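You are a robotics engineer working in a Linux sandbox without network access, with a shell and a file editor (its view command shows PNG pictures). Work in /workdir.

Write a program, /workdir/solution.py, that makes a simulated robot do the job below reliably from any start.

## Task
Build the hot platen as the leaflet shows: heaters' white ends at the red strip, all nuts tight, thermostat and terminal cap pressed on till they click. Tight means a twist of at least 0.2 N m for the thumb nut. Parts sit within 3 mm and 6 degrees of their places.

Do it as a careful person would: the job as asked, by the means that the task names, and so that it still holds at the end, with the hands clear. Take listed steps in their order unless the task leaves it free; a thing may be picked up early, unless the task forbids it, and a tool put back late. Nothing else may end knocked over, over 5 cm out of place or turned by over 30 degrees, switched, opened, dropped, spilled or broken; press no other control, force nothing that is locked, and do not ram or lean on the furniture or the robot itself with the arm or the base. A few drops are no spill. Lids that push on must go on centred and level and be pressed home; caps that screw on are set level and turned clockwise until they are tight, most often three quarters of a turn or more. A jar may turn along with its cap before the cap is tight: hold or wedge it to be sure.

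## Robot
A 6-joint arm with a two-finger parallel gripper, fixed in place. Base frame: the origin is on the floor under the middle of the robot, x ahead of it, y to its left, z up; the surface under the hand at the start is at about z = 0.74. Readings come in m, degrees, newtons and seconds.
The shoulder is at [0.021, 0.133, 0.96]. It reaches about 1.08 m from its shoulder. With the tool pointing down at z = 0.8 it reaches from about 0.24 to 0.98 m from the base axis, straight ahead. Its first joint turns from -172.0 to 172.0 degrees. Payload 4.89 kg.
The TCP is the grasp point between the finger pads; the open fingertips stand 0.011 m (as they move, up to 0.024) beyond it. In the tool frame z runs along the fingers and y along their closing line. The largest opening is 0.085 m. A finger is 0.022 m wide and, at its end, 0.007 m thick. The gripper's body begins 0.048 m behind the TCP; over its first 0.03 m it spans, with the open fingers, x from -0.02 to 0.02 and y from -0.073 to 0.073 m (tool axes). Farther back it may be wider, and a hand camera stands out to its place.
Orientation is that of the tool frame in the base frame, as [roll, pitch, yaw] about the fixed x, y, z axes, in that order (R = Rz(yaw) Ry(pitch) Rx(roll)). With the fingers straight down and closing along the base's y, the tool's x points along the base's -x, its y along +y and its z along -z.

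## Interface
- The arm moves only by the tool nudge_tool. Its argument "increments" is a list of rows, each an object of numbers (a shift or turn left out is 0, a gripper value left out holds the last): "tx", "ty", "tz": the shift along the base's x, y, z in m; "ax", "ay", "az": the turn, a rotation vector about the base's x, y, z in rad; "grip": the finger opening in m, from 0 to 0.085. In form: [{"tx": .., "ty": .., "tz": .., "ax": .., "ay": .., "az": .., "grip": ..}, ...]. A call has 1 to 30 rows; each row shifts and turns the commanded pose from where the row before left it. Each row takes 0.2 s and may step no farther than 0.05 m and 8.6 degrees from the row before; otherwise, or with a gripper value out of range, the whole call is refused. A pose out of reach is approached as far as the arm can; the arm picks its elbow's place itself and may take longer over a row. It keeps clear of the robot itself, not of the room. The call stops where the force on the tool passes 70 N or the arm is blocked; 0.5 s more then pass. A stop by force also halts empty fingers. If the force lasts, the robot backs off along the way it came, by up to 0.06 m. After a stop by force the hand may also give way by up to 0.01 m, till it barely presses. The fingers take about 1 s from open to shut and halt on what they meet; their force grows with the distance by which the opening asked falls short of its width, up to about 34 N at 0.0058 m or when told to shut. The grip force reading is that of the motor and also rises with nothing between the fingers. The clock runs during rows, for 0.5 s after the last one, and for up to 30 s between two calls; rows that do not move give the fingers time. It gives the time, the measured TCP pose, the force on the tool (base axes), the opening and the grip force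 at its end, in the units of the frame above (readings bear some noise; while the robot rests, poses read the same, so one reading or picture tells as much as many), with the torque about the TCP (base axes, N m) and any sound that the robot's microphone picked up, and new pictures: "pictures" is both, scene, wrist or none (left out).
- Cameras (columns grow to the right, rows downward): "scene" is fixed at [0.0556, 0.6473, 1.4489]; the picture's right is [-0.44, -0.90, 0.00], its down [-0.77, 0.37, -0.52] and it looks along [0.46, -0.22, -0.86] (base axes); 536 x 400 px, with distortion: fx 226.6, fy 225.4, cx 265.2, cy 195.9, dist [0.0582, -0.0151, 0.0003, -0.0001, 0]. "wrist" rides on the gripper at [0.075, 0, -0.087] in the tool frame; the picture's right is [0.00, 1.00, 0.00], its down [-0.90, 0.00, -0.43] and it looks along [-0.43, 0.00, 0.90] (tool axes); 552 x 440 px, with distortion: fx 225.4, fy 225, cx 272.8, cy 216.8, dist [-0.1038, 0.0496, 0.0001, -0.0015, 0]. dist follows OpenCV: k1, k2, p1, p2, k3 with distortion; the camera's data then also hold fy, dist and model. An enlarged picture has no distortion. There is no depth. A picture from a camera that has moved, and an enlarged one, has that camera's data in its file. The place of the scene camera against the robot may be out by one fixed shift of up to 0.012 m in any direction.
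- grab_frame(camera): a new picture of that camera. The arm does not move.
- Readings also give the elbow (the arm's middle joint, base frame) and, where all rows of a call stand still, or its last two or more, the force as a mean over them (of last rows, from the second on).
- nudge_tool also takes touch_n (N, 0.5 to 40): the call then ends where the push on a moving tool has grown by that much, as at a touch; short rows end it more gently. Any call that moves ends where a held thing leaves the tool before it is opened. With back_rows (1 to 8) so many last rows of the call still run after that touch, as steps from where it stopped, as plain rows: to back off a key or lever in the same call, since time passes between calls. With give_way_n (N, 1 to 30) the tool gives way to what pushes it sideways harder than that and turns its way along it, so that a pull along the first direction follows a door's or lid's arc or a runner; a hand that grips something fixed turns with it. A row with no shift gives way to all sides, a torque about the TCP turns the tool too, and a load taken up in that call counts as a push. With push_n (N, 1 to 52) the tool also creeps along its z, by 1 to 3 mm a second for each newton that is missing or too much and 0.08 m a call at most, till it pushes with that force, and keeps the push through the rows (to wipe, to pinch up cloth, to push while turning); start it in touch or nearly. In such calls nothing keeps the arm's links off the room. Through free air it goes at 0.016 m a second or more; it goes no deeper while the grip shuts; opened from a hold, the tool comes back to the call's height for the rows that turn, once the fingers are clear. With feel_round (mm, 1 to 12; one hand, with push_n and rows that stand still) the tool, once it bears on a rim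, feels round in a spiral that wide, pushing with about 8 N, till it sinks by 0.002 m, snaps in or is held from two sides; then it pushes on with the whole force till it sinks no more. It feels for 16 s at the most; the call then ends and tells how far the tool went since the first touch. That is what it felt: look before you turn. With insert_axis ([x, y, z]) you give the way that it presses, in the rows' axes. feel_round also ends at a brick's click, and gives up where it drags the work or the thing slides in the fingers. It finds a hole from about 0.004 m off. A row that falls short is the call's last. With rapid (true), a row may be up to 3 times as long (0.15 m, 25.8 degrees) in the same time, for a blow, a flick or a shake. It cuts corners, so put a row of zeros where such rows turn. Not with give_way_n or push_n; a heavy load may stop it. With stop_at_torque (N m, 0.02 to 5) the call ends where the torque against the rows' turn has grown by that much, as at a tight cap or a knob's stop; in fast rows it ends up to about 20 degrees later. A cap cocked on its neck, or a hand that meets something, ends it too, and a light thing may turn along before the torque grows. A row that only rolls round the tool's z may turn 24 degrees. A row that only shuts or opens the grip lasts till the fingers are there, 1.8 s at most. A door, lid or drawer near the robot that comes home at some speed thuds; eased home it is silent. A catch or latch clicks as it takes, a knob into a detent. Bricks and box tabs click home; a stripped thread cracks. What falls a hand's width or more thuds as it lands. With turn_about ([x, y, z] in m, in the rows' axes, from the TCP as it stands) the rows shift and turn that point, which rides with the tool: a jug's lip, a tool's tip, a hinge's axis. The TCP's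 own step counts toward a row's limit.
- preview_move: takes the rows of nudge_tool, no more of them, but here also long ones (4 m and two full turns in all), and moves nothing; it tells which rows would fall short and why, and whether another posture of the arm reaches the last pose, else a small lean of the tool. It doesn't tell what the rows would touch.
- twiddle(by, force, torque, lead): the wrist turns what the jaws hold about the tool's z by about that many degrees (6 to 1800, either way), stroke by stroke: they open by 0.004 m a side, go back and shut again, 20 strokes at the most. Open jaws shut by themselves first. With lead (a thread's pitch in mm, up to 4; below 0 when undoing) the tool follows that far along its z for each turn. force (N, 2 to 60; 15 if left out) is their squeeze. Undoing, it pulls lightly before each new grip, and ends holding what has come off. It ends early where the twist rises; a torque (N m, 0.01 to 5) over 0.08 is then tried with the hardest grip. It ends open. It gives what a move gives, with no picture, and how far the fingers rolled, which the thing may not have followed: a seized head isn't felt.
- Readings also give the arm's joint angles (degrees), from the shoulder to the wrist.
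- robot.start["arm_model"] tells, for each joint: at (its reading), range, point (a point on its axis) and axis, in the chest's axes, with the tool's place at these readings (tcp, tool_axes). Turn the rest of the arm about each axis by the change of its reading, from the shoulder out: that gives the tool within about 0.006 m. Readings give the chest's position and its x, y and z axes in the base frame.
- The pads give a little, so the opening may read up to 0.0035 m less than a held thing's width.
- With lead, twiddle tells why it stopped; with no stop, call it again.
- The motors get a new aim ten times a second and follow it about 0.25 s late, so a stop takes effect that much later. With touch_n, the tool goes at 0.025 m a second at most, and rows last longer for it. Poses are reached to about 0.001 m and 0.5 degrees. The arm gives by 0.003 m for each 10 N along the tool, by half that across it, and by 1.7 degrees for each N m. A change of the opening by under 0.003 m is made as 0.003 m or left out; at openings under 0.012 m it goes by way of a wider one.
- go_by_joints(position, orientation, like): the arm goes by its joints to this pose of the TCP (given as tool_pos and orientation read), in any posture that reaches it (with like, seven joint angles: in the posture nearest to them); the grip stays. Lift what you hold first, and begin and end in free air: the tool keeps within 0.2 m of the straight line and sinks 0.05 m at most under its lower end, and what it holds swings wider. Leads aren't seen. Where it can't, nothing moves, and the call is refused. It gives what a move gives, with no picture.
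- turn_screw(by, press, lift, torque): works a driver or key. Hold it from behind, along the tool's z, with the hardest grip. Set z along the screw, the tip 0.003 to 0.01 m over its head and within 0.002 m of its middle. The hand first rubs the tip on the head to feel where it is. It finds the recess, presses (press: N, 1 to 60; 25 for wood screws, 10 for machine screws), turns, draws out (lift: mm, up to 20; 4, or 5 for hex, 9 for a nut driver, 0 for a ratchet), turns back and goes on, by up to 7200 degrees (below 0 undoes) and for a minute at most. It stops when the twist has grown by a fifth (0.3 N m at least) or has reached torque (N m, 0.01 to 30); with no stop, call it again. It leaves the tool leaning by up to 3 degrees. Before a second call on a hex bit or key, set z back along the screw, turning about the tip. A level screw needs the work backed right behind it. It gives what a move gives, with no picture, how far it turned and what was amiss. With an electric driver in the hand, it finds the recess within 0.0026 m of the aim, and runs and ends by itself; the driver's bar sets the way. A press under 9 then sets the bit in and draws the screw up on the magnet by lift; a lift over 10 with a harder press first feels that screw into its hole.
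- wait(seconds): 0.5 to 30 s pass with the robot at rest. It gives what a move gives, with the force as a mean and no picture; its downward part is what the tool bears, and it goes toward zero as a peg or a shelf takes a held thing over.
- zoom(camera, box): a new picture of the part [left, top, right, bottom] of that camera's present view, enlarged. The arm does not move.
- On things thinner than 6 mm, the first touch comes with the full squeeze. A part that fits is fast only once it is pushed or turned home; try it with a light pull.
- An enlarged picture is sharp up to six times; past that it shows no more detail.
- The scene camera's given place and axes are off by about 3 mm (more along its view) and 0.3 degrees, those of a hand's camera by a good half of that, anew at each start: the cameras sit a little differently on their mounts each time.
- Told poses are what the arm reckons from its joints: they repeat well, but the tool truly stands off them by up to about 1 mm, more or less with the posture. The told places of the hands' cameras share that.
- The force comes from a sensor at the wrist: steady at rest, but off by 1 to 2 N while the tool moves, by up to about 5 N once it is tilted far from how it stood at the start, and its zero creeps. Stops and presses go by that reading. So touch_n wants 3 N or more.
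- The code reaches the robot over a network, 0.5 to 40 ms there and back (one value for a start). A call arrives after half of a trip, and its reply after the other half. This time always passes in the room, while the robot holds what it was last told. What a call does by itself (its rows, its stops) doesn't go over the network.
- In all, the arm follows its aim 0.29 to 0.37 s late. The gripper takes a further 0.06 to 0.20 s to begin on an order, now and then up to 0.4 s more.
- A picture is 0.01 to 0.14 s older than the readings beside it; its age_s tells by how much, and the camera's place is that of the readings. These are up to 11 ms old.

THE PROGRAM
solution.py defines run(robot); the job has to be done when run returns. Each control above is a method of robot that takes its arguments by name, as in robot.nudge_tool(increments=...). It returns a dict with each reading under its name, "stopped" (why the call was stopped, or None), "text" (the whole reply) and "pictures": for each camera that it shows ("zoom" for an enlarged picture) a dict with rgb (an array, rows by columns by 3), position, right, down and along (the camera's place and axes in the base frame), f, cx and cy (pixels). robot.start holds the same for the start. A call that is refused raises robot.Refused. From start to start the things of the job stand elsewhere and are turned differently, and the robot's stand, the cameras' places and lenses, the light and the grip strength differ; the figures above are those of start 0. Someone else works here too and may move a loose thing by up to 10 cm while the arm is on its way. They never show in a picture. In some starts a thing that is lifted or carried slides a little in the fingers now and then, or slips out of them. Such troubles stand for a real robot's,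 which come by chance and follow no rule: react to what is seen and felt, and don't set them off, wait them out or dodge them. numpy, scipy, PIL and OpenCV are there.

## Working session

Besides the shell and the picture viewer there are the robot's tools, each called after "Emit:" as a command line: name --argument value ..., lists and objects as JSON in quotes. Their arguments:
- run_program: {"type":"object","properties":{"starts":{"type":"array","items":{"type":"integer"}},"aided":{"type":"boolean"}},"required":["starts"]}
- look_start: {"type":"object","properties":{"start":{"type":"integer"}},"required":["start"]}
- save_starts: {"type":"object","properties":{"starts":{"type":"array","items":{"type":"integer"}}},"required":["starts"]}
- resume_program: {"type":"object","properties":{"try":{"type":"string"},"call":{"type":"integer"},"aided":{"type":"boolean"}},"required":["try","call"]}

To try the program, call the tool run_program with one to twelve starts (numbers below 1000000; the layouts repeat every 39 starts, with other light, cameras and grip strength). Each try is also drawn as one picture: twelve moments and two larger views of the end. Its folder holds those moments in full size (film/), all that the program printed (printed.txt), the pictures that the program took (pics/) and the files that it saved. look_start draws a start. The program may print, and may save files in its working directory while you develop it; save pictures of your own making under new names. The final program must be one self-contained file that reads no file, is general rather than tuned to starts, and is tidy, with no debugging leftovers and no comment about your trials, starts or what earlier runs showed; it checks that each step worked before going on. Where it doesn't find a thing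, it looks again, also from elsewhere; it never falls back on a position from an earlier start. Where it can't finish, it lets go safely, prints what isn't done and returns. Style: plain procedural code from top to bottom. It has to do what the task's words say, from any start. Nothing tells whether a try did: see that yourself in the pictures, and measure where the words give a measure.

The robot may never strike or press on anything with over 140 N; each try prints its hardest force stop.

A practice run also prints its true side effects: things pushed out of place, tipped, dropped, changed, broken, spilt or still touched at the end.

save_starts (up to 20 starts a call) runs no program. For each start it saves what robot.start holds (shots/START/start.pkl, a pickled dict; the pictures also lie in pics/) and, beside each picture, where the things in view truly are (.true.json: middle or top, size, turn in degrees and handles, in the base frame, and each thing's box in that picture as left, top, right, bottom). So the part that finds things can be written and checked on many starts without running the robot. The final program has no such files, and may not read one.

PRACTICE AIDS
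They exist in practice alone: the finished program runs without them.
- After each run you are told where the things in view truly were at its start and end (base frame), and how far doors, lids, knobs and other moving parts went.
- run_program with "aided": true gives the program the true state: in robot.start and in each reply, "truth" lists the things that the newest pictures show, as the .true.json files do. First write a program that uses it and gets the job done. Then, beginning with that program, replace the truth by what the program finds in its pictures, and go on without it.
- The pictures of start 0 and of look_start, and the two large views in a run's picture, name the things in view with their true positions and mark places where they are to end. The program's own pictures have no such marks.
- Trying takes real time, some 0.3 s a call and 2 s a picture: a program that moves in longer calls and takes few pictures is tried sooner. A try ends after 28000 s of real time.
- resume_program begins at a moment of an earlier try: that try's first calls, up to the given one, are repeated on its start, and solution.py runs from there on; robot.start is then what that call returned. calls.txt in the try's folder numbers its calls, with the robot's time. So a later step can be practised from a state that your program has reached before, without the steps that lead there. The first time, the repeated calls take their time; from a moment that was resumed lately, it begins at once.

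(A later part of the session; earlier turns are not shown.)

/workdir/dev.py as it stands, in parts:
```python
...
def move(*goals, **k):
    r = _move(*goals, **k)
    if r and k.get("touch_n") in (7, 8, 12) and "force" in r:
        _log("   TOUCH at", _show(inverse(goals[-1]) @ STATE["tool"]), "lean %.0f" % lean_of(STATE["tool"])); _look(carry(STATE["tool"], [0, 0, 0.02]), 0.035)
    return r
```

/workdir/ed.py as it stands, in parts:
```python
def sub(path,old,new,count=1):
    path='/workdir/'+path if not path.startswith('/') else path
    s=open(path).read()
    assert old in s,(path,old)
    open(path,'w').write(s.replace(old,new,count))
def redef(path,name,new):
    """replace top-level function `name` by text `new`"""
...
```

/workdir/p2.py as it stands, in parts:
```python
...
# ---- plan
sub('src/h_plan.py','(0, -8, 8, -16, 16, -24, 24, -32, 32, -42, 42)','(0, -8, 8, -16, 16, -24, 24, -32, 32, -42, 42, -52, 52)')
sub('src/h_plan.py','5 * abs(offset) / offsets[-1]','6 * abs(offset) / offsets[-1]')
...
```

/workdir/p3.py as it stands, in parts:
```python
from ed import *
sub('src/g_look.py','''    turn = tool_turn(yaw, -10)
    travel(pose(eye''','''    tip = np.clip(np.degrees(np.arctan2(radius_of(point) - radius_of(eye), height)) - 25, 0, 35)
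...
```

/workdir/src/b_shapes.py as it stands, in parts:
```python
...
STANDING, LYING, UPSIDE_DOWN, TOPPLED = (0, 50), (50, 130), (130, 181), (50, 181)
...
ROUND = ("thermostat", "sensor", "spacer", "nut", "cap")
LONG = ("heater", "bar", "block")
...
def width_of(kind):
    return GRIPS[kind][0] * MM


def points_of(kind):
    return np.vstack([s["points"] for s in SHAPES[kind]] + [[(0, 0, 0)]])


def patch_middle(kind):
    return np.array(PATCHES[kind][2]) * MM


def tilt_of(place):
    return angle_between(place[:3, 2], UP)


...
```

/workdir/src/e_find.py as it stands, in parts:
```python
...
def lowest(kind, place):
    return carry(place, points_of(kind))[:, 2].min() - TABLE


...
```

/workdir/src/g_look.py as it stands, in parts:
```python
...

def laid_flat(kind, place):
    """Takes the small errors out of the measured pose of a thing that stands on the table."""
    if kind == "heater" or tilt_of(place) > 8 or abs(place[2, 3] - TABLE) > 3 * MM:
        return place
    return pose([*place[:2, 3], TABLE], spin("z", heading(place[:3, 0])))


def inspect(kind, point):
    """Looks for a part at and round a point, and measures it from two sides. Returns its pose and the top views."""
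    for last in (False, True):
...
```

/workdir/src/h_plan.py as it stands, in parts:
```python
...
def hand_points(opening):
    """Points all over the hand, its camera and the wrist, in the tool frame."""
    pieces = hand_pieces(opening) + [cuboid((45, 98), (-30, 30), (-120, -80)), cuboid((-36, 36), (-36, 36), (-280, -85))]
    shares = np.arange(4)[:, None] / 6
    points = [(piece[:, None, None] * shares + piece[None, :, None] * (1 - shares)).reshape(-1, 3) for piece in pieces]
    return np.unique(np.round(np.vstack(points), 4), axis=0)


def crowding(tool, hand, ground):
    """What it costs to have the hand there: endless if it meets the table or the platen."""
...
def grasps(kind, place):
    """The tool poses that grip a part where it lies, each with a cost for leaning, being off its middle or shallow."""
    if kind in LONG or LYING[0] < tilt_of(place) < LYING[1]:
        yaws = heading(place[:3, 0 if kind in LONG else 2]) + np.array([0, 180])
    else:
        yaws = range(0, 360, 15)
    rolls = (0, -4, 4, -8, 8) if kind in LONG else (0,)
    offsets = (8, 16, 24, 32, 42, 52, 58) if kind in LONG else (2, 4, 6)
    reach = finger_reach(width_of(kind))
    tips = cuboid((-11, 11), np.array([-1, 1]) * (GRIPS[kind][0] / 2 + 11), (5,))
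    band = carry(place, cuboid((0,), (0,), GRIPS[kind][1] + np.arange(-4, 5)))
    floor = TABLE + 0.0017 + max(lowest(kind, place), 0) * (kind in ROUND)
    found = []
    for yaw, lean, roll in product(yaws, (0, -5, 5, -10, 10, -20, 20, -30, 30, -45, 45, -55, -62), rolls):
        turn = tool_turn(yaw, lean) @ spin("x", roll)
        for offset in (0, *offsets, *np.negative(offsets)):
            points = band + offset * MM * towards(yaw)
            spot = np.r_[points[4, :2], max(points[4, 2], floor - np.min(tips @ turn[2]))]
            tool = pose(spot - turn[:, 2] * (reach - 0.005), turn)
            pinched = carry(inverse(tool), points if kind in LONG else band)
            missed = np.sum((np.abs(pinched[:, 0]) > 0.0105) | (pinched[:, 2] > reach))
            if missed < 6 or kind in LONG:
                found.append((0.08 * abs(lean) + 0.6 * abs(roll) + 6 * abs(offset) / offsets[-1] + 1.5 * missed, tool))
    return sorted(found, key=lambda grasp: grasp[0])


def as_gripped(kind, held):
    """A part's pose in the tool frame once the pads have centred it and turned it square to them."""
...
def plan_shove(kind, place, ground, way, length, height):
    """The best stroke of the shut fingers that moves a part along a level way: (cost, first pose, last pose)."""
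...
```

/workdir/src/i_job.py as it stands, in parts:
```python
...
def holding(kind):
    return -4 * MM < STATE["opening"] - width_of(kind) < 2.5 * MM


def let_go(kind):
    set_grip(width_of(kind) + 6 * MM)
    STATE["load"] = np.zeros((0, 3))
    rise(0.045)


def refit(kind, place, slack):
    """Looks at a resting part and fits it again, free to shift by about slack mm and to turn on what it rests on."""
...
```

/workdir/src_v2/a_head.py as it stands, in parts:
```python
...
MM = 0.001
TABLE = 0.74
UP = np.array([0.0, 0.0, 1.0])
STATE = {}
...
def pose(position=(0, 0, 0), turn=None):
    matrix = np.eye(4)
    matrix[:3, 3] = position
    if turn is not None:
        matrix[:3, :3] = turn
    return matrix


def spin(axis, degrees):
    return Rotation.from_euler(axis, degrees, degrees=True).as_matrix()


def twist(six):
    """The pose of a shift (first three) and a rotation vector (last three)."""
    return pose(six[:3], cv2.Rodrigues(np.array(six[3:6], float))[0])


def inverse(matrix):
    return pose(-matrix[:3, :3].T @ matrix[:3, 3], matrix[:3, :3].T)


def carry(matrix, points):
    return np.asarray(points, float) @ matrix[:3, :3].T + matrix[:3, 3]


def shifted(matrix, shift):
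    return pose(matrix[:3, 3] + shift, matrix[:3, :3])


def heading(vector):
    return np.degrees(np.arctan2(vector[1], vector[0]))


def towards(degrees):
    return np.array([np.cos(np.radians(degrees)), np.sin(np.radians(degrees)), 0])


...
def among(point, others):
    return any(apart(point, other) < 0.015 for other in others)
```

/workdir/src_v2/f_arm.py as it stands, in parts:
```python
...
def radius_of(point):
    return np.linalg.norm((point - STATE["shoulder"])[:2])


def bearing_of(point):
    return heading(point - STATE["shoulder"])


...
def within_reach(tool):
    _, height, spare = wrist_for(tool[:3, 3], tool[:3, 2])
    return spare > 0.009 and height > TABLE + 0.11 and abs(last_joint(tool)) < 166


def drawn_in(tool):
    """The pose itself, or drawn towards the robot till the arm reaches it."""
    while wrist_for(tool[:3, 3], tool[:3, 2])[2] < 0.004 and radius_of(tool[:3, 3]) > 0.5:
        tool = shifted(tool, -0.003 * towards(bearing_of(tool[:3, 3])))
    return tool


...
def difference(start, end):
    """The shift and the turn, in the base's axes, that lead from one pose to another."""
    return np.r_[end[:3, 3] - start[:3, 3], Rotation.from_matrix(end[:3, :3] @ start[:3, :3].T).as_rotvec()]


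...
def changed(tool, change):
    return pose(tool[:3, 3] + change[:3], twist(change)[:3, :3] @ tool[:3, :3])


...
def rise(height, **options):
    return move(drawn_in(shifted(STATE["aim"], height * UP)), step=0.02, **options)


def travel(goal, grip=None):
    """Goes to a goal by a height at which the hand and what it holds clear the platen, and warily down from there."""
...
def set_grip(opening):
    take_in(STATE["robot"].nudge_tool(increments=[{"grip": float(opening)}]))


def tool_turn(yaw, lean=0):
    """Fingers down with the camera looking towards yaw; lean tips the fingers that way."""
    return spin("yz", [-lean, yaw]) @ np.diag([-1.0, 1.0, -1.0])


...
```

```bash
cd /workdir && cat src/i_*.py
```

```text
# ---------------------------------------------------------------- handling a part

def holding(kind):
    return -4 * MM < STATE["opening"] - width_of(kind) < 2.5 * MM


def let_go(kind):
    set_grip(width_of(kind) + 6 * MM)
    STATE["load"] = np.zeros((0, 3))
    rise(0.045)


def refit(kind, place, slack):
    """Looks at a resting part and fits it again, free to shift by about slack mm and to turn on what it rests on."""
    upward = np.abs(place[2, :3])
    freedom = np.r_[0.4 + slack * np.sqrt(np.maximum(1 - upward ** 2, 0)), 0.4 + slack * upward]
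    view = look(carry(place, points_of(kind)), 0.012)
    return max((fit([view], SHAPES[kind], place, freedom, reaches) for reaches in ((1.5, 1, 0.7), (4, 2.5, 1.5, 0.7))),
               key=lambda result: result[1])


def take(kind, place, tool):
    """Grips a part and lifts it. Returns its pose in the tool frame, or None."""
    if travel(drawn_in(shifted(tool, 0.035 * UP)), grip=width_of(kind) + 7 * MM):
        STATE["failed"].append(tool)
        return None
    now, score = refit(kind, place, 3)
    if score < 0.3:
        return None
    tool = now @ inverse(place) @ tool
    move(drawn_in(shifted(tool, 0.022 * UP)), tool, step=0.005, touch_n=7)
    if np.linalg.norm(difference(tool, STATE["tool"])[:3]) < 3 * MM:
        set_grip(0)
        if holding(kind):
            held = as_gripped(kind, inverse(STATE["tool"]) @ now)
            STATE["load"] = carry(held, points_of(kind))
            rise(0.03)
            return held
    STATE["failed"].append(tool)
    let_go(kind)
    return None


def measure_held(kind, held):
    """Fits a part where it is in the fingers, since it may have slid down or turned between the pads."""
    view = look(carry(STATE["tool"] @ held, points_of(kind)), 0.01)
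    guess = view["tool"] @ held
    freedom = (1.5, 1, 0.5, 0.7, 0.7, 0 if kind in ROUND else 2)
    place, score = fit([view], SHAPES[kind], guess, freedom, (3, 2, 1, 0.7, 0.5))
    freedom = (4, 4, 4, 5, 5, 8) if kind == "cover" else (1, 1, 4, 1, 2, 1) if kind in ROUND else (4, 1, 4, 1, 7, 1)
    for drop, turn in ((0, 0), (4, 0), (8, 0), (0, -8), (0, 8), (0, -20), (0, 20))[:3 if kind in ROUND else None]:
        pads = view["tool"] @ pose([0, 0, 0.015])
        sway = pads @ pose(turn=spin("y", turn)) @ inverse(pads)
        slid, fitness = fit([view], SHAPES[kind], shifted(sway @ guess, -drop * MM * UP), freedom,
                            (7, 4, 2.5, 1.5, 0.7, 0.5))
        if fitness - 0.12 > score and (slid[2, 3] < guess[2, 3] + MM or kind not in ROUND):
            place, score = slid, fitness - 0.12
        if score > 0.7:
            break
    held = inverse(view["tool"]) @ place
    STATE["load"] = carry(held, points_of(kind))
    return held


def set_down(kind, tool):
    """Lowers what the hand holds till it rests, and lets go."""
    travel(drawn_in(shifted(tool, 0.025 * UP)))
    move(shifted(tool, -3 * MM * UP), step=0.004, touch_n=5)
    let_go(kind)


def aim_at(kind, seat):
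    """A seat's pose, corrected by a close look at the stud or terminal that the part goes on to."""
    target = seat_pose(seat)
    if kind not in PEGS:
        return target
    view = look(carry(target, PEGS[kind]["points"]), 0.01)
    place, score = fit([view], [PEGS[kind]], target, (1, 1, 0, 0, 0, 0), (1.5, 1, 0.7, 0.5))
    return place if score > 0.45 else target


def line_up(kind, held, seat, goal):
    """Brings a held part just over its seat. Returns the part's pose in the hand and the tool's goal, or None."""
    over = (ENTRIES[kind][0] + 28) * MM * UP
    for _ in range(4):
        if goal is None or travel(shifted(goal, over)) or not holding(kind):
            break
        held = measure_held(kind, held)
        if kind == "cover" or track_base():
            better = aligned(kind, held, aim_at(kind, seat), goal)
            if alike(goal, better, 0.008, 5):
                near = shifted(better, over - 0.024 * UP)
                move(near, step=0.012)
                settle(near, carry(held, cuboid((-72, 72) if kind in ("bar", "block", "cover") else (0,), (0,), (0,))))
                return held, better
        elif not recover_base():
            break
        goal = plan_release(kind, held, goal, [seat_pose(seat)], ground_round(STATE["base"][:3, 3]))[2]
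    return held, None


def lower(kind, goal):
    """Lowers a part from just over its seat, feeling for the way where it catches. Tells whether it found it."""
    def above():
        return STATE["tool"][2, 3] - goal[2, 3]

    entry, found = np.array(ENTRIES[kind]) * MM
    move(shifted(STATE["aim"], -min(8 * MM, entry) * UP), step=0.0015, touch_n=4)
    for newtons, radius in ((5, 1.5), (5, 3), (8, 1.5), (16, 0)):
        move(shifted(STATE["aim"], -(above() + MM) * UP), step=0.003, touch_n=5)
        caught = above()
        if caught > 2 * MM and holding(kind):
            push(newtons)
        if above() > max(found, caught - MM) and holding(kind) and radius and kind != "heater":
            push(8, feel_round=radius)
        if above() < found or not holding(kind) or kind == "heater":
            break
    return above() < found and holding(kind)


def press_home(*forces):
    """Pushes harder and harder till there is a click."""
    for newtons in forces:
        push(newtons)
        if STATE["clicked"]:
            return


def put(kind, held, seat, goal):
    """Puts a held part in a seat and lets go. Returns None, or the part's pose in the hand if it is still there."""
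    for _ in range(3):
        held, goal = line_up(kind, held, seat, goal)
        if goal is None:
            break
        STATE["clicked"] = False
        if lower(kind, goal) or (kind in CLICKING and STATE["clicked"]):
            if kind in CLICKING:
                press_home(20, 32)
            let_go(kind)
            return None
        rise(0.02)
    return held


def shove(kind, place, ground):
    """Moves a part that can't be gripped: tips it over if it is on edge, draws it in if it is far, or slides it out."""
    middle = carry(place, patch_middle(kind))
    along = towards(heading(place[:3, 0]))
    across = np.cross(UP, along)
    low = lowest(kind, place)
    if kind in LONG and tilt_of(place) > LYING[0]:
        strokes = [(side * across, 0.022, low + width_of(kind) - 0.005) for side in (1, -1)]
    elif radius_of(middle) > 0.9:
        inward = -towards(bearing_of(middle))
        strokes = [(np.sign(across @ inward) * across if kind in LONG else inward, 0.06, low + 0.003)]
    else:
        ways = [along, -along] if kind in LONG else [STATE["base"][:3, :3] @ towards(45 * k) for k in range(8)]
        ways.sort(key=lambda way: way @ (STATE["base"][:3, 3] - middle))
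        strokes = [(way, 0.034, low + 0.004) for way in ways]
    plans = [plan_shove(kind, place, ground, *stroke) for stroke in strokes]
    _, first, last = plans[np.argmin([plan[0] + 5 * number for number, plan in enumerate(plans)])]
    STATE["failed"].clear()
    if first is None or travel(drawn_in(shifted(first, 0.035 * UP)), grip=0):
        STATE["rejected"].append(middle)
        return
    if not move(first, step=0.005, touch_n=7):
        move(last, step=0.005, touch_n=8)
        STATE["leads"][0] = middle + difference(first, STATE["tool"])[:3]
        move(changed(STATE["aim"], 0.1 * difference(last, first)))
    rise(0.04)


# ---------------------------------------------------------------- finishing and checking a part in its seat

def offset_in_seat(kind, seat, above=0.0):
    """Looks at a seat. Returns where the part is in the seat's frame, or None if no part shows there."""
    target = seat_pose(seat)
    guess = shifted(target, above * UP)
    for again in (False, True):
        if again:
            stand_over(target[:3, 3], 0.23, 0.04)
            track_base()
        view = look(carry(guess, points_of(kind)), 0.012)
        freedom = (3, 1, 1, 0, 1, 1) if kind == "heater" else (0.7, 0.7, 3, 1.5, 1.5, 0.7)
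        place, score = max((fit([view], SHAPES[kind], guess, freedom, reaches)
                            for reaches in ((1.5, 1, 0.7), (4, 2.5, 1.5, 0.7))), key=lambda result: result[1])
        if score > 0.3 and marks_score([view], kind, place) > -0.18:
            return inverse(target) @ place
    return None


def upright_over(kind, seat, offset, height):
    """A tool pose with the fingertips that high over the foot of a round part in its seat."""
    spot = carry(seat_pose(seat) @ offset, [0, 0, height]) + finger_reach(width_of(kind)) * UP
    tools = [with_last_joint(spot, -UP, joint) for joint in range(-90, 91, 15)]
    ground = ground_round(spot)
    return min(tools, key=lambda tool: crowding(tool, STATE["hands"][kind], ground)
               + abs(last_joint(tool) - last_joint(STATE["tool"])) / 200)


def press_on_top(kind, seat, offset):
    tool = upright_over(kind, seat, offset, points_of(kind)[:, 2].max())
    travel(shifted(tool, 0.02 * UP), grip=0)
    move(shifted(tool, 0.005 * UP), step=0.01)
    move(shifted(tool, -0.004 * UP), step=0.002, touch_n=5)
    press_home(25, 38, 52)
    rise(0.045)
    set_grip(width_of(kind) + 6 * MM)


def tighten(seat, offset):
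    """Turns a nut down its stud. Tells whether the twist rose to the torque."""
    tool = upright_over("nut", seat, offset, 0.005)
    travel(shifted(tool, 0.02 * UP), grip=width_of("nut") + 8 * MM)
    settle(shifted(tool, 0.02 * UP), np.zeros((1, 3)))
    move(shifted(STATE["aim"], -0.02 * UP), step=0.004, touch_n=7)
    stopped = "" if STATE["tool"][2, 3] - tool[2, 3] < 4 * MM else "blocked"
    for _ in range(3):
        stopped = stopped or call("twiddle", by=1800, force=20, torque=NUT_TORQUE, lead=1.0)
    rise(0.045)
    return "rose to the torque" in stopped


def make_fast(kind, seat):
    """Presses or tightens a part that has been put in its seat, and checks how it sits. Tells whether it is done."""
    fast = kind != "nut" and (kind not in CLICKING or STATE["clicked"])
    for turn in range(5):
        if kind != "cover":
            track_base()
        offset = offset_in_seat(kind, seat, 0.0 if fast else 0.003)
        if offset is None or np.abs(offset[:2, 3]).max() > (5 if kind == "cover" else 2.6) * MM or tilt_of(offset) > 5:
            return False
        if offset[2, 3] < 2 * MM and (fast or kind in CLICKING and turn):
            return True
        if kind == "nut" and offset[2, 3] < 0.009:
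            fast = tighten(seat, offset)
        elif kind in CLICKING and turn < 2:
            press_on_top(kind, seat, offset)
            fast = STATE["clicked"]
        else:
            return False
    return False


def finish(kind, seat):
    """Books a part as placed if it can be made fast in that seat."""
    STATE["placed"].append((kind, seat))
    done = make_fast(kind, seat)
    if not done:
        STATE["placed"].pop()
    return done


# ---------------------------------------------------------------- the job

def add_part(kind, place, tops):
    """Brings a loose part to a seat, or at least a step nearer. Tells whether it filled a seat."""
    seats = free_seats(kind)
    targets = [seat_pose(seat) for seat in seats]
    STATE["clicked"] = False
    for seat, target in zip(seats, targets):
        right_way = kind not in ("heater", "cover") or angle_between(place[:3, 0], target[:3, 0]) < 10
        if np.linalg.norm(place[:3, 3] - target[:3, 3]) < 0.009 and right_way and finish(kind, seat):
            return True
    STATE["leads"].insert(0, carry(place, patch_middle(kind)))
    ground = ground_round(tops[0]["middle"], clutter(tops, kind, place))
    if kind in LONG and tilt_of(place) > LYING[0]:
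        return shove(kind, place, ground)

    (cost, tool, number, goal), rests = plan_way(kind, place, ground, targets)
    failures = len(STATE["failed"])
    if tool is None or (kind in LONG and (cost > (20 if failures else 50) or failures > 2)):
        return shove(kind, place, ground)
    held = take(kind, place, tool)
    if held is None:
        return False

    if holding(kind) and rests:
        place = rests[number]
        held = measure_held(kind, held)
        STATE["leads"][0] = carry(place, patch_middle(kind))
        return set_down(kind, aligned(kind, held, place, goal))
    if holding(kind):
        held = put(kind, held, seats[number], goal)
        if held is None:
            STATE["leads"][0] = targets[number][:3, 3]
            return finish(kind, seats[number])
    if STATE["opening"] > 3 * MM:
        STATE["failed"].append(tool)
        return set_down(kind, place @ inverse(held))
    STATE["leads"][0] = STATE["tool"][:3, 3] * [1, 1, 0] + TABLE * UP
    return let_go(kind)


def assemble():
    """Works through the leaflet's steps, and stops at the first that can't be done."""
    move(shifted(STATE["aim"], (TABLE + 0.21 - STATE["aim"][2, 3]) * UP))
    survey((0.6, 0.92), -8)
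    if not find_base():
        return
    for kind in SEATS:
        list_leads(kind)
        setbacks = 0
        while free_seats(kind):
            found = setbacks < 14 and search(kind)
            if not found:
                return
            if add_part(kind, *found):
                STATE["failed"].clear()
                STATE["leads"] = [lead for lead in STATE["leads"] if not over_platen(lead)]
                setbacks = 0
            else:
                setbacks += 1
                recover_base()


def run(robot):
    start = robot.start
    STATE.clear()
    STATE.update(robot=robot, lens=start["pictures"]["wrist"], mount_error=np.zeros(6), load=np.zeros((0, 3)),
                 shoulder=np.add(start["chest position"], start["arm_model"]["point"][0]), clicked=False,
                 hands={kind: hand_points(width_of(kind) + 6 * MM) for kind in SEATS}, placed=[], failed=[])
    take_in(start)
    STATE.update(aim=STATE["tool"], mount=inverse(STATE["tool"]) @ told_pose(STATE["lens"]),
                 bearings=table_bearings(start["pictures"]["scene"]))
    try:
        assemble()
    except robot.Refused as refusal:
        print(f"The robot refused a call: {refusal}")
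    if len(STATE["load"]):
        move(shifted(STATE["aim"], (TABLE - STATE["aim"][2, 3]) * UP), step=0.004, touch_n=5)
        set_grip(STATE["opening"] + 6 * MM)
    rise(max(TABLE + 0.21 - STATE["aim"][2, 3], 0))
    missing = [f"{kind} ({len(free_seats(kind))})" for kind in SEATS if free_seats(kind)]
    print("Not done: " + ", ".join(missing) if missing else "The platen is built.")
```

```bash
cd /workdir && cat dev.py drop.py modeA.py ed.py sm.py bench.py
```

```text
# ---- development logging (never part of the final program)
import warnings; warnings.filterwarnings("ignore", "Gimbal")
import functools, time as _time, pickle as _pickle
np.set_printoptions(suppress=True, linewidth=250, precision=2)
_LOG = open("log.txt", "w", buffering=1)
_D = {"clock": 0, "pics": 0, "calls": 0, "depth": 0, "truth": None}
def _show(P):
    return str(np.round(np.r_[(P[:3, 3]) * 1e3, Rotation.from_matrix(P[:3, :3]).as_euler('xyz', degrees=True)], 1)).replace('  ', ' ').replace('  ', ' ')
def _fmt(x):
    if isinstance(x, np.ndarray):
        return _show(x) if x.shape == (4, 4) else str(np.round(x * 1e3).astype(int)) if x.size <= 3 else '~'
    if isinstance(x, (tuple, list)): return '(' + ','.join(map(_fmt, x[:6])) + ')'
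    if isinstance(x, dict): return '{}'
    if isinstance(x, (float, np.floating)): return '%.3g' % x
    return str(x)[:70]
def _log(*a): print('%6.0f c%d p%d ' % (_D["clock"], _D["calls"], _D["pics"]) + ' ' * _D["depth"] + ' '.join(map(str, a)), file=_LOG)
def _wrap(name, args=True, enter=False):
    fn = globals()[name]
    @functools.wraps(fn)
    def inner(*a, **k):
        if enter: _log('>', name, ' '.join(map(_fmt, a)))
        _D["depth"] += 1; t = _time.process_time()
        try: r = fn(*a, **k)
        finally: _D["depth"] -= 1
        t = _time.process_time() - t
        _log(name, ' '.join(map(_fmt, a)) if args and not enter else '', '->', _fmt(r), '[%.0fs cpu]' % t if t > 4 else '')
        return r
    globals()[name] = inner
for _n in ("table_bearings", "calibrate", "recover_base", "refit", "offset_in_seat", "tighten", "press_on_top", "resting_places", "plan_grasp", "take", "lower", "finish", "set_down", "shove", "sightings", "line_up"): _wrap(_n, _n in ("sightings", "offset_in_seat"))
for _n in ("inspect", "survey", "add_part"): _wrap(_n, enter=True)
_fit = fit
def fit(*a, **k):
    r = _fit(*a, **k); _D.setdefault("fits", []).append(r[1]); return r
def _scored(name, what):
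    fn = globals()[name]
    def inner(*a, **k):
        _D["fits"] = []; b = STATE.get("base"); r = fn(*a, **k)
        _log(name, what(a, r, b), 'best %.2f of %d' % (max(_D["fits"] + [0]), len(_D["fits"]))); return r
    globals()[name] = inner
_scored("track_base", lambda a, r, b: _show(inverse(b) @ STATE["base"]))
_scored("measure_held", lambda a, r, b: _show(r) + ' d' + _show(inverse(a[1]) @ r))
_scored("aim_at", lambda a, r, b: _show(inverse(seat_pose(a[1])) @ r))
_scored("offset_in_seat", lambda a, r, b: '')
_scored("recover_base", lambda a, r, b: _show(inverse(b) @ STATE["base"]))
_scored("calibrate", lambda a, r, b: _show(STATE["base"]) + str(STATE["mount_error"] * 1e3))
_look = look
def look(*a):
    t = STATE["tool"]; v = _look(*a); d = difference(t, v["tool"])
    if np.abs(d[:3]).max() > 0.0004 or np.abs(d[3:]).max() > 0.003: _log('   drift', d[:3] * 1e3, np.degrees(d[3:]))
    return v
_identify = identify
def identify(views, *a):
    r = _identify(views, *a)
    if len(views) > 1: _log('identify', _fmt(r))
    return r
_NAMES = {'cartridge heater': 'heater', 'heat sensor': 'sensor', 'copper clamp bar': 'bar', 'insulating block': 'block', 'platen cover': 'cover', 'white spacer': 'spacer', 'safety thermostat': 'thermostat', 'terminal cap': 'cap', 'thumb nut': 'nut'}
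_MID = dict(heater=0, sensor=14.5, bar=5, block=6, cover=27.5, spacer=7, thermostat=9, cap=9, nut=7.5)
_CASES = []
def _truth(kind, place):
    if place is None or kind not in _MID: return None
    c = carry(place, [0, 0, _MID[kind] * MM]); T = [t for t in _D["truth"] or [] if _NAMES.get(t["name"]) == kind]
    t = min(T, key=lambda t: np.linalg.norm(c - t["centre"]), default=None)
    if t and np.linalg.norm(c - t["centre"]) < 0.04:
        _log('    vs truth', np.round((c - t["centre"]) * 1e3, 1), 'tilt', t.get("tilt"), '%.1f' % tilt_of(place)); return t
def _case(name, place_of):
    fn = globals()[name]
    def inner(*a, **k):
        before = dict(load=STATE["load"], shoulder=STATE["shoulder"], tool=STATE["tool"], base=STATE.get("base"), p0=_D["pics"]); r = fn(*a, **k)
        place = place_of(a, r)
        _CASES.append(dict(name=name, args=a, result=r if name != "inspect" else r and r[0], pic=_D["pics"], truth=a and _truth(a[0], place), mount=STATE["mount"], mount_error=STATE["mount_error"], opening=STATE["opening"], tint=STATE["table_tint"], placed=list(STATE["placed"]), base_after=STATE.get("base"), **before))
        return r
    globals()[name] = inner
_case("inspect", lambda a, r: r and r[0]); _case("refit", lambda a, r: r[0]); _case("measure_held", lambda a, r: STATE["tool"] @ r)
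_case("track_base", lambda a, r: None); _case("recover_base", lambda a, r: None); _case("offset_in_seat", lambda a, r: None if r is None else seat_pose(a[1]) @ r); _case("aim_at", lambda a, r: None)
_lower = lower
def lower(kind, goal):
    _D["goal"] = goal; _log('start', _show(inverse(pose(goal[:3, 3])) @ STATE["tool"]))
    return _lower(kind, goal)
class _Robot:
    def __init__(s, r): s._r = r
    def __getattr__(s, n):
        f = getattr(s._r, n)
        if n in ("start", "Refused"): return f
        def g(**k):
            r = f(**k); _D["calls"] += 1; _D["clock"] = r.get("clock", _D["clock"]); _D["pics"] += bool(r.get("pictures"))
            if n == "zoom": _D["truth"] = r.get("truth")
            if n != "zoom" and (r["stopped"] or r.get("heard") or n != "nudge_tool" or "push_n" in k or max(map(abs, r["force"])) > 6):
                g0 = _D.get("goal", np.eye(4))[:3, 3]
                _log('  .', n, {a: b for a, b in k.items() if a not in ("increments", "insert_axis")}, np.round((r["tool_pos"] - g0) * 1e3, 1), 'F', r["force"], r.get("mean force", ''), r["gripper_width"], r.get("heard") or '', r.get("fingers rolled", ''), (r["stopped"] or '')[:75])
            return r
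        return g
_run = run
def run(robot):
    try: _run(_Robot(robot))
    finally: _pickle.dump(_CASES, open("cases.pkl", "wb")); _log('END', STATE.get("placed") and len(STATE["placed"]))
_move = move
def move(*goals, **k):
    r = _move(*goals, **k)
    if r and k.get("touch_n") in (7, 8, 12) and "force" in r:
        _log("   TOUCH at", _show(inverse(goals[-1]) @ STATE["tool"]), "lean %.0f" % lean_of(STATE["tool"])); _look(carry(STATE["tool"], [0, 0, 0.02]), 0.035)
    return r


# ---- practice harness: lets go of parts on purpose to exercise the recovery
import os, re as _re
_m = _re.search(r"start(\d+)", os.getcwd())
_H = {"done": set()}
_put = put
def put(kind, held, seat, goal):
    if "rng" not in _H:
        n = int(_m[1]) if _m else int(abs(STATE["lens"]["f"]) * 1000) % 1000
        _H.update(rng=np.random.default_rng(n + SEED), mode=MODES[n % len(MODES)]); _log("MODE", _H["mode"], os.getcwd())
    rng, mode = _H["rng"], _H["mode"]
    key = (kind, len(free_seats(kind)))
    chance, platen = mode.get(kind, (0, False))
    if key in _H["done"] or rng.random() > chance:
        _H["done"].add(key); return _put(kind, held, seat, goal)
    _H["done"].add(key)
    here = STATE["tool"]
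    way = unit((goal - here)[:3, 3] * [1, 1, 0])
    if platen:
        spot = goal[:3, 3] - way * rng.uniform(0.02, 0.09)
    else:
        spot = here[:3, 3] + way * rng.uniform(0, max(apart(here[:3, 3], STATE["base"][:3, 3]) - 0.16, 0))
    turn = goal[:3, :3] if platen else here[:3, :3]
    if kind in ROUND and not platen:
        turn = turn @ spin("y", rng.choice([30, 40, 50, 58]))
        if not within_reach(pose(spot, turn)): turn = here[:3, :3]
    elif platen:
        turn = spin("z", rng.uniform(-20, 20)) @ turn
    tool = pose(spot, turn)
    tool[2, 3] = TABLE + (0.094 if free_seats("cover") else 0.11) - np.min(STATE["load"] @ turn[2])
    travel(tool)
    set_grip(STATE["opening"] + 0.006); set_grip(0)
    _log("FORCED DROP", kind, "platen" if platen else "table", _show(inverse(STATE["base"]) @ STATE["tool"]))
    return held
_make_fast = make_fast
def make_fast(kind, seat):
    return offset_in_seat(kind, seat, 0.003) is not None if kind == "nut" and not TIGHTEN else _make_fast(kind, seat)
SEED, TIGHTEN = 0, False
_T = dict(heater=(.4, False), thermostat=(1, False), sensor=(1, False), bar=(.5, False), block=(.3, False), spacer=(.5, False), cover=(.3, False), nut=(.6, False), cap=(1, False))
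MODES = [_T, dict(_T, heater=(0, 0), bar=(0, 0), block=(0, 0), nut=(.6, True), cap=(1, True))]
def sub(path,old,new,count=1):
    path='/workdir/'+path if not path.startswith('/') else path
    s=open(path).read()
    assert old in s,(path,old)
    open(path,'w').write(s.replace(old,new,count))
def redef(path,name,new):
    """replace top-level function `name` by text `new`"""
    import re
    path='/workdir/'+path
    s=open(path).read()
    m=re.search(r'^def %s\(.*?(?=^\S|\Z)'%name,s,re.S|re.M) 
    start=s.index('def %s('%name) if s.startswith('def %s('%name) else s.index('\ndef %s('%name)+1
    n=re.search(r'\n\n\n(?=\S)',s[start:])
    end=start+n.start()+1 if n else len(s)
    open(path,'w').write(s[:start]+new.strip('\n')+'\n'+s[end:] if new.strip() else s[:start]+s[end+2:])
"""anomaly-only summary of runs: sm.py RUNPREFIX [width]"""
import sys,glob,re,numpy as np
W=int(sys.argv[2]) if len(sys.argv)>2 else 260
for d in sorted(glob.glob('/workdir/runs/%s*'%sys.argv[1]),key=lambda d:int(d.split('start')[-1])):
    try: L=open(d+'/log.txt').read().splitlines()
    except OSError: print(d,'no log'); continue
    print('==',d.split('/')[-1],L[-1].strip(),'|',open(d+'/printed.txt').read().strip().splitlines()[-1][:150])
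    ev=[];kind='base';p0=0;t0=0;nones=0
    for l in L:
        m=re.match(r'\s*(\d+) c(\d+) p(\d+) +(.*)',l)
        if not m: continue
        t,c,p,s=int(m[1]),int(m[2]),int(m[3]),re.sub(' +',' ',m[4]); w=s.split()
        nums=lambda x:[float(v) for v in re.findall(r'-?\d+\.?\d*',x)]
        if s.startswith('> survey') and t>5: ev.append('SURVEY@p%d'%p)
        if s.startswith('> inspect'): kind=w[2]
        if s.startswith('inspect -> None'): ev.append('n%d'%p)
        if s.startswith('> add_part'): p0=p;t0=t
        if s.startswith('calibrate [') and float(w[-3])<.65: ev.append('calib %s'%w[-3])
        if s.startswith('plan_grasp'):
            v=s.split('(')[1].split(',')[0]
            if float(v)>14: ev.append('c'+v)
        if s.startswith('FORCED'): ev.append('[DROP %s]'%w[3])
        if s.startswith('> add_part'):
            q=nums(s.split('[')[1].split(']')[0]); tl=np.degrees(np.arccos(np.cos(np.radians(q[3]))*np.cos(np.radians(q[4]))))
            if tl>8 or q[2]>762: ev.append('<tilt%d z%d>'%(tl,q[2]-740))
        if s.startswith('take -> None'): ev.append('TAKEFAIL@p%d'%p)
        if s.startswith('refit') and nums(s.split('],')[1])[0]<.5: ev.append('refit %s@p%d'%(nums(s.split('],')[1])[0],p))
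        if s.startswith('measure_held'):
            dd=nums(s.split(' d[')[1].split(']')[0])
            if max(map(abs,dd[:3]))>2.5 or max(map(abs,dd[3:5]))>3 or float(w[-3])<.4: ev.append('slid%s s%s@p%d'%(str([round(x) for x in dd]).replace(' ',''),w[-3],p))
        if s.startswith(('track_base [','recover_base [')):
            dd=nums(s.split('[')[1].split(']')[0])
            if max(map(abs,dd))>3.5 or float(w[-3])<.52: ev.append('%s%s s%s@p%d'%(w[0][:5],str([round(dd[i]) for i in (0,1,5)]).replace(' ',''),w[-3],p))
        if s.startswith('vs truth'):
            dd=nums(s.split('[')[1].split(']')[0])
            if max(map(abs,dd))>2.6: ev.append('err%s@p%d'%(str([round(x) for x in dd]).replace(' ',''),p))
        if s.startswith('line_up') and s.rstrip().endswith('None)'): pass
        if s.startswith('lower -> False'): ev.append('LOWERFAIL@p%d'%p)
        if s.startswith('finish -> False'): ev.append('FINISHFAIL@p%d'%p)
        if s.startswith('tighten -> False'): ev.append('TIGHTFAIL')
        for k in ('set_down','shove','press_on_top'):
            if s.startswith(k): ev.append(k)
        if s.startswith('. '):
            if 'feel_round' in s: ev.append('feel')
            if re.search("'touch_n': (12|7|8)",s) and 'stopped' in s: ev.append('touch%s@c%d'%(re.search(r"'touch_n': (\d+)",s)[1],c))
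            for k in ('thud','crack','left the','blocked','passed','short'):
                if k in s: ev.append('%s@c%d'%(k.upper(),c))
        if s.startswith('add_part'):
            ok='True' in s
            if ev and (not ok or set(ev)!={'feel'}): print(('  %4ds p%d %s %s: '%(t0,p0,kind,'ok' if ok else 'NO')+' '.join(ev))[:W])
            ev=[]
    if ev: print(('  end: '+kind+' '+' '.join(ev))[:W])
"""replays inspect() on saved picture pairs: bench.py RUN... ; prints only changes/anomalies"""
exec(open('cs.py').read())
import sys,time
def replay(r,c,point=None):
    restore(c); STATE['opening']=.085; V=[getview(r,c['pic']-1,.085),getview(r,c['pic'],.085)]
    global look,stand_over,overview
    def overview(p): return V[0]
    def stand_over(*a): pass
    def look(*a): return V[1]
    kind=c['args'][0]
    if point is None: point=carry(c['result'],patch_middle(kind))
    sc=[]; _id=identify
    def spy(views,*a):
        res=_id(views,*a); sc.append((len(views),round(float(res[1]),2))); return res
    globals()['identify']=spy
    try: f=inspect(kind,point)
    finally: globals()['identify']=_id
    return f and f[0],sc
if __name__=='__main__':
  for d in sorted(sum([glob.glob('/workdir/runs/%s*'%p) for p in sys.argv[2:]],[])):
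    r=d.split('/')[-1]; out=[]
    for c in cases(r):
        if c['name']!='inspect' or c['result'] is None: continue
        kind=c['args'][0]
        if not eval(sys.argv[1],dict(globals(),kind=kind,tilt=tilt_of(c['result']),c=c)): continue
        P,sc=replay(r,c)
        if P is None: out.append('%s p%d LOST %s'%(kind,c['pic'],sc[:5])); continue
        ax=2 if kind in ROUND else 0
        da=angle_between(P[:3,ax],c['result'][:3,ax]); da=min(da,180-da) if kind in('spacer','bar','block') else da
        t=c['truth']; dt=np.abs(carry(P,[0,0,dict(heater=0,sensor=14.5,bar=5,block=6,cover=27.5,spacer=7,thermostat=9,cap=9,nut=7.5).get(kind,0)*MM])-t['centre']).max()*1e3 if t else -1
        out.append('%s%d:%.2f/%.2f%s%s'%(kind[:2],c['pic'],max(s for n,s in sc if n==1),max(s for n,s in sc if n==2),' TURN%d'%da if da>4 else '',' ERR%.1f'%dt if dt>2 else ''))
    print(r[4:],' '.join(out))
```

View /workdir/start0/pics/000_scene.png

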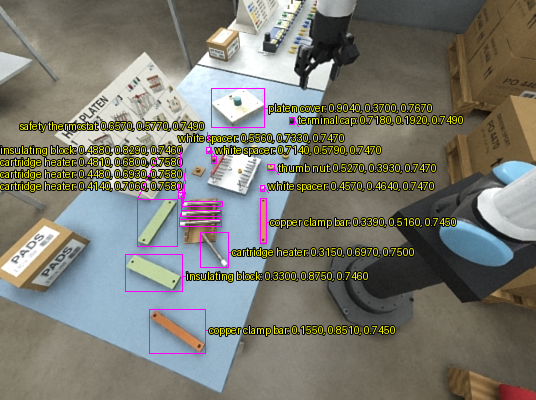

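```bash
cd /workdir && cp -r src src_v3 && cat > e1.py <<'EOF'
from ed import *
sub('src/h_plan.py','''        turn = tool_turn(yaw, lean) @ spin("x", roll)
        for offset in (0, *offsets, *np.negative(offsets)):
            points = band + offset * MM * towards(yaw)
''','''        turn = tool_turn(yaw, lean) @ spin("x", roll)
        for offset in (0, *offsets, *np.negative(offsets)):
            points = band + offset * MM * (place[:3, 0] if kind in LONG else towards(yaw))
''')
redef('src/g_look.py','laid_flat','''
def laid_flat(kind, place):
    """Takes the small errors out of the measured pose of a thing that rests on the table."""
    if kind == "heater" or abs(lowest(kind, place)) > 5 * MM:
        return place
    if tilt_of(place) < 8:
        return pose([*place[:2, 3], TABLE], spin("z", heading(place[:3, 0])))
    return shifted(place, -lowest(kind, place) * UP) if kind in ROUND else place
''')
redef('src/i_job.py','take','''
def take(kind, place, tool):
    """Grips a part and lifts it. Returns its pose in the tool frame, or None."""
    tried_here = among(tool[:3, 3], [other[:3, 3] for other in STATE["failed"]])
    STATE["failed"].append(tool)
    if travel(drawn_in(shifted(tool, 0.035 * UP)), grip=width_of(kind) + 7 * MM):
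        return None
    now, score = refit(kind, place, 3)
    if score > 0.3:
        tool, place = now @ inverse(place) @ tool, now
    elif not tried_here:
        return None
    move(drawn_in(shifted(tool, 0.022 * UP)), tool, step=0.005, touch_n=7)
    if np.linalg.norm(difference(tool, STATE["tool"])[:3]) < 3 * MM:
        set_grip(0)
        if holding(kind):
            held = as_gripped(kind, inverse(STATE["tool"]) @ place)
            STATE["load"] = carry(held, points_of(kind))
            STATE["failed"].pop()
            rise(0.03)
            return held
    let_go(kind)
    return None
''')
redef('src/i_job.py','shove','''
def lay_flat(kind, place, ground):
    """Grips a slab that stands on its edge by its faces, tips it and lets it topple. Tells whether it got hold."""
    middle, thickness = carry(place, patch_middle(kind)), 2 * patch_middle(kind)[2]
    hand, plans = hand_points(thickness + 8 * MM), []
    for turn, lean, roll in product((0, 180), (0, -20, -45), (45, -45)):
        tool = pose(middle + (width_of(kind) / 2 - 0.004) * UP, tool_turn(heading(place[:3, 0]) + turn, lean))
        tool = shifted(tool, -0.019 * tool[:3, 2])
        tipping = twist(np.r_[0, 0, 0, np.radians(roll) * place[:3, 0]])
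        tipped = pose(middle + 0.006 * UP) @ tipping @ pose(-middle) @ tool
        if within_reach(tool) and within_reach(tipped):
            plans.append((0.08 * abs(lean) + crowding(tool, hand, ground) + crowding(tipped, hand, ground), tool, tipped))
    cost, tool, tipped = min(plans, key=lambda plan: plan[0], default=(np.inf, None, None))
    if cost > 50 or travel(drawn_in(shifted(tool, 0.03 * UP)), grip=thickness + 12 * MM):
        return False
    if not move(tool, step=0.005, touch_n=7):
        set_grip(0)
    gripped = abs(STATE["opening"] - thickness) < 4 * MM
    if gripped:
        move(shifted(tool, 0.012 * UP), shifted(tipped, 0.006 * UP), tipped, step=0.006)
    set_grip(thickness + 8 * MM)
    move(STATE["aim"] @ pose([0, 0, -0.025]), step=0.005)
    rise(0.04)
    return gripped


def shove(kind, place, ground):
    """Moves a part that can't be gripped where it is: draws it in if it is far, else slides it out."""
    middle = carry(place, patch_middle(kind))
    along = towards(heading(place[:3, 0]))
    across = np.cross(UP, along)
    low = lowest(kind, place)
    if radius_of(middle) > 0.9:
        inward = -towards(bearing_of(middle))
        strokes = [(np.sign(across @ inward) * across if kind in LONG else inward, 0.06, low + 0.003)]
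    else:
        ways = [along, -along] if kind in LONG else [STATE["base"][:3, :3] @ towards(45 * k) for k in range(8)]
        ways.sort(key=lambda way: way @ (STATE["base"][:3, 3] - middle))
        strokes = [(way, 0.034, low + 0.004) for way in ways]
    plans = [plan_shove(kind, place, ground, *stroke) for stroke in strokes]
    _, first, last = plans[np.argmin([plan[0] + 10 * number / len(plans) for number, plan in enumerate(plans)])]
    STATE["failed"].clear()
    if first is None or travel(drawn_in(shifted(first, 0.035 * UP)), grip=0):
        STATE["rejected"].append(middle)
        return
    if not move(first, step=0.005, touch_n=7):
        move(last, step=0.005, touch_n=8)
        STATE["leads"][0] = middle + difference(first, STATE["tool"])[:3]
        move(changed(STATE["aim"], 0.1 * difference(last, first)))
    rise(0.04)
''')
sub('src/i_job.py','''    if kind in LONG and tilt_of(place) > LYING[0]:
        return shove(kind, place, ground)
''','''    if kind in ("bar", "block") and tilt_of(place) > LYING[0]:
        if not lay_flat(kind, place, ground):
            shove(kind, place, ground)
        return False
''')
sub('src/i_job.py','''    if tool is None or (kind in LONG and (cost > (20 if failures else 50) or failures > 2)):
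        return shove(kind, place, ground)
''','''    crowded = np.inf if tool is None else crowding(tool, STATE["hands"][kind], ground)
    if crowded > (10 if failures else 45) or failures > 2:
        return shove(kind, place, ground)
''')
sub('dev.py','"set_down", "shove",','"set_down", "shove", "lay_flat",')
sub('sm.py',"('set_down','shove','press_on_top')","('set_down','shove','press_on_top','lay_flat')")
EOF
python e1.py && ./build.sh dev && cat cs.py && grep -h "plan_grasp" runs/019*/log.txt | sed 's/.*-> (\([0-9.a-z]*\),.*/\1/' | sort -n | tail -30 | tr '\n' ' '
```

```text
1665 solution.py
"""offline replay of saved cases with the current src"""
import glob,json,pickle,numpy as np,cv2
from PIL import Image
exec(''.join(open(f).read() for f in sorted(glob.glob('/workdir/src/*.py'))))
np.set_printoptions(suppress=True,linewidth=220,precision=2)
def rundir(r): return sorted(glob.glob("/workdir/runs/%s*"%r),key=len)[0]
def picfiles(r): return sorted(glob.glob(rundir(r)+'/pics/*zoom*.png'),key=lambda f:int(f.split('/')[-1].split('_')[0]))
def cases(r): return pickle.load(open(rundir(r)+'/cases.pkl','rb'))
def restore(c):
    STATE.update(mount=c['mount'],mount_error=c['mount_error'],table_tint=c['tint'],placed=list(c['placed']),base=c['base'],tool=c['tool'],opening=c['opening'],load=c.get('load',np.zeros((0,3))),shoulder=c.get('shoulder',np.array([.06,0,.96])),failed=[],leads=[],rejected=[])
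    STATE.setdefault('hands',{k:hand_points(width_of(k)+6*MM) for k in SEATS})
def getview(r,n,opening=None):
    f=picfiles(r)[n-1]; c=json.load(open(f.replace('.png','.json'))); c['rgb']=np.array(Image.open(f).convert('RGB'))
    return make_wrist_view(c,STATE['opening'] if opening is None else opening)
def uselook(v):
    global look
    def look(*a): STATE['tool']=v['tool']; return v
def show(P): return np.round(np.r_[P[:3,3]*1e3,Rotation.from_matrix(P[:3,:3]).as_euler('xyz',degrees=True)],1)
def draw(view,items,k=1):
    im=cv2.resize(np.clip(view['image'],0,255).astype(np.uint8)[:,:,::-1],None,fx=k,fy=k,interpolation=cv2.INTER_CUBIC).copy()
    for shapes,place in items:
        for s in shapes:
            e=find_edges(view,place,s,.0005) if s['tilts'][0]<=tilt_of(place)<s['tilts'][1] else None
            if e:
                for u,w in zip(project(view,carry(place,e['points'])),e['weights']): cv2.circle(im,tuple(int(x) for x in ((u+.5)*k-.5)*16),16,(255,0,255) if w>.3 else (0,255,255),-1,cv2.LINE_AA,4)
    return im
def grid(ims,cols,k=1,out='/workdir/pics/m1.png'):
    h=max(i.shape[0] for i in ims);w=max(i.shape[1] for i in ims)
    ims=[cv2.copyMakeBorder(i,0,h-i.shape[0],0,w-i.shape[1],cv2.BORDER_CONSTANT) for i in ims]
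    while len(ims)%cols: ims.append(ims[0]*0)
    M=np.vstack([np.hstack(ims[i:i+cols]) for i in range(0,len(ims),cols)])
    cv2.imwrite(out,cv2.resize(M,None,fx=k,fy=k,interpolation=cv2.INTER_AREA))
20.8 20.9 21.3 21.6 23.6 23.8 24 24.1 24.3 25.9 26.6 26.7 27.5 27.7 28.5 29.3 29.3 30 30.8 30.8 30.9 31.7 32.4 34.6 35 35.9 37.3 38.5 38.6 50.1 
```

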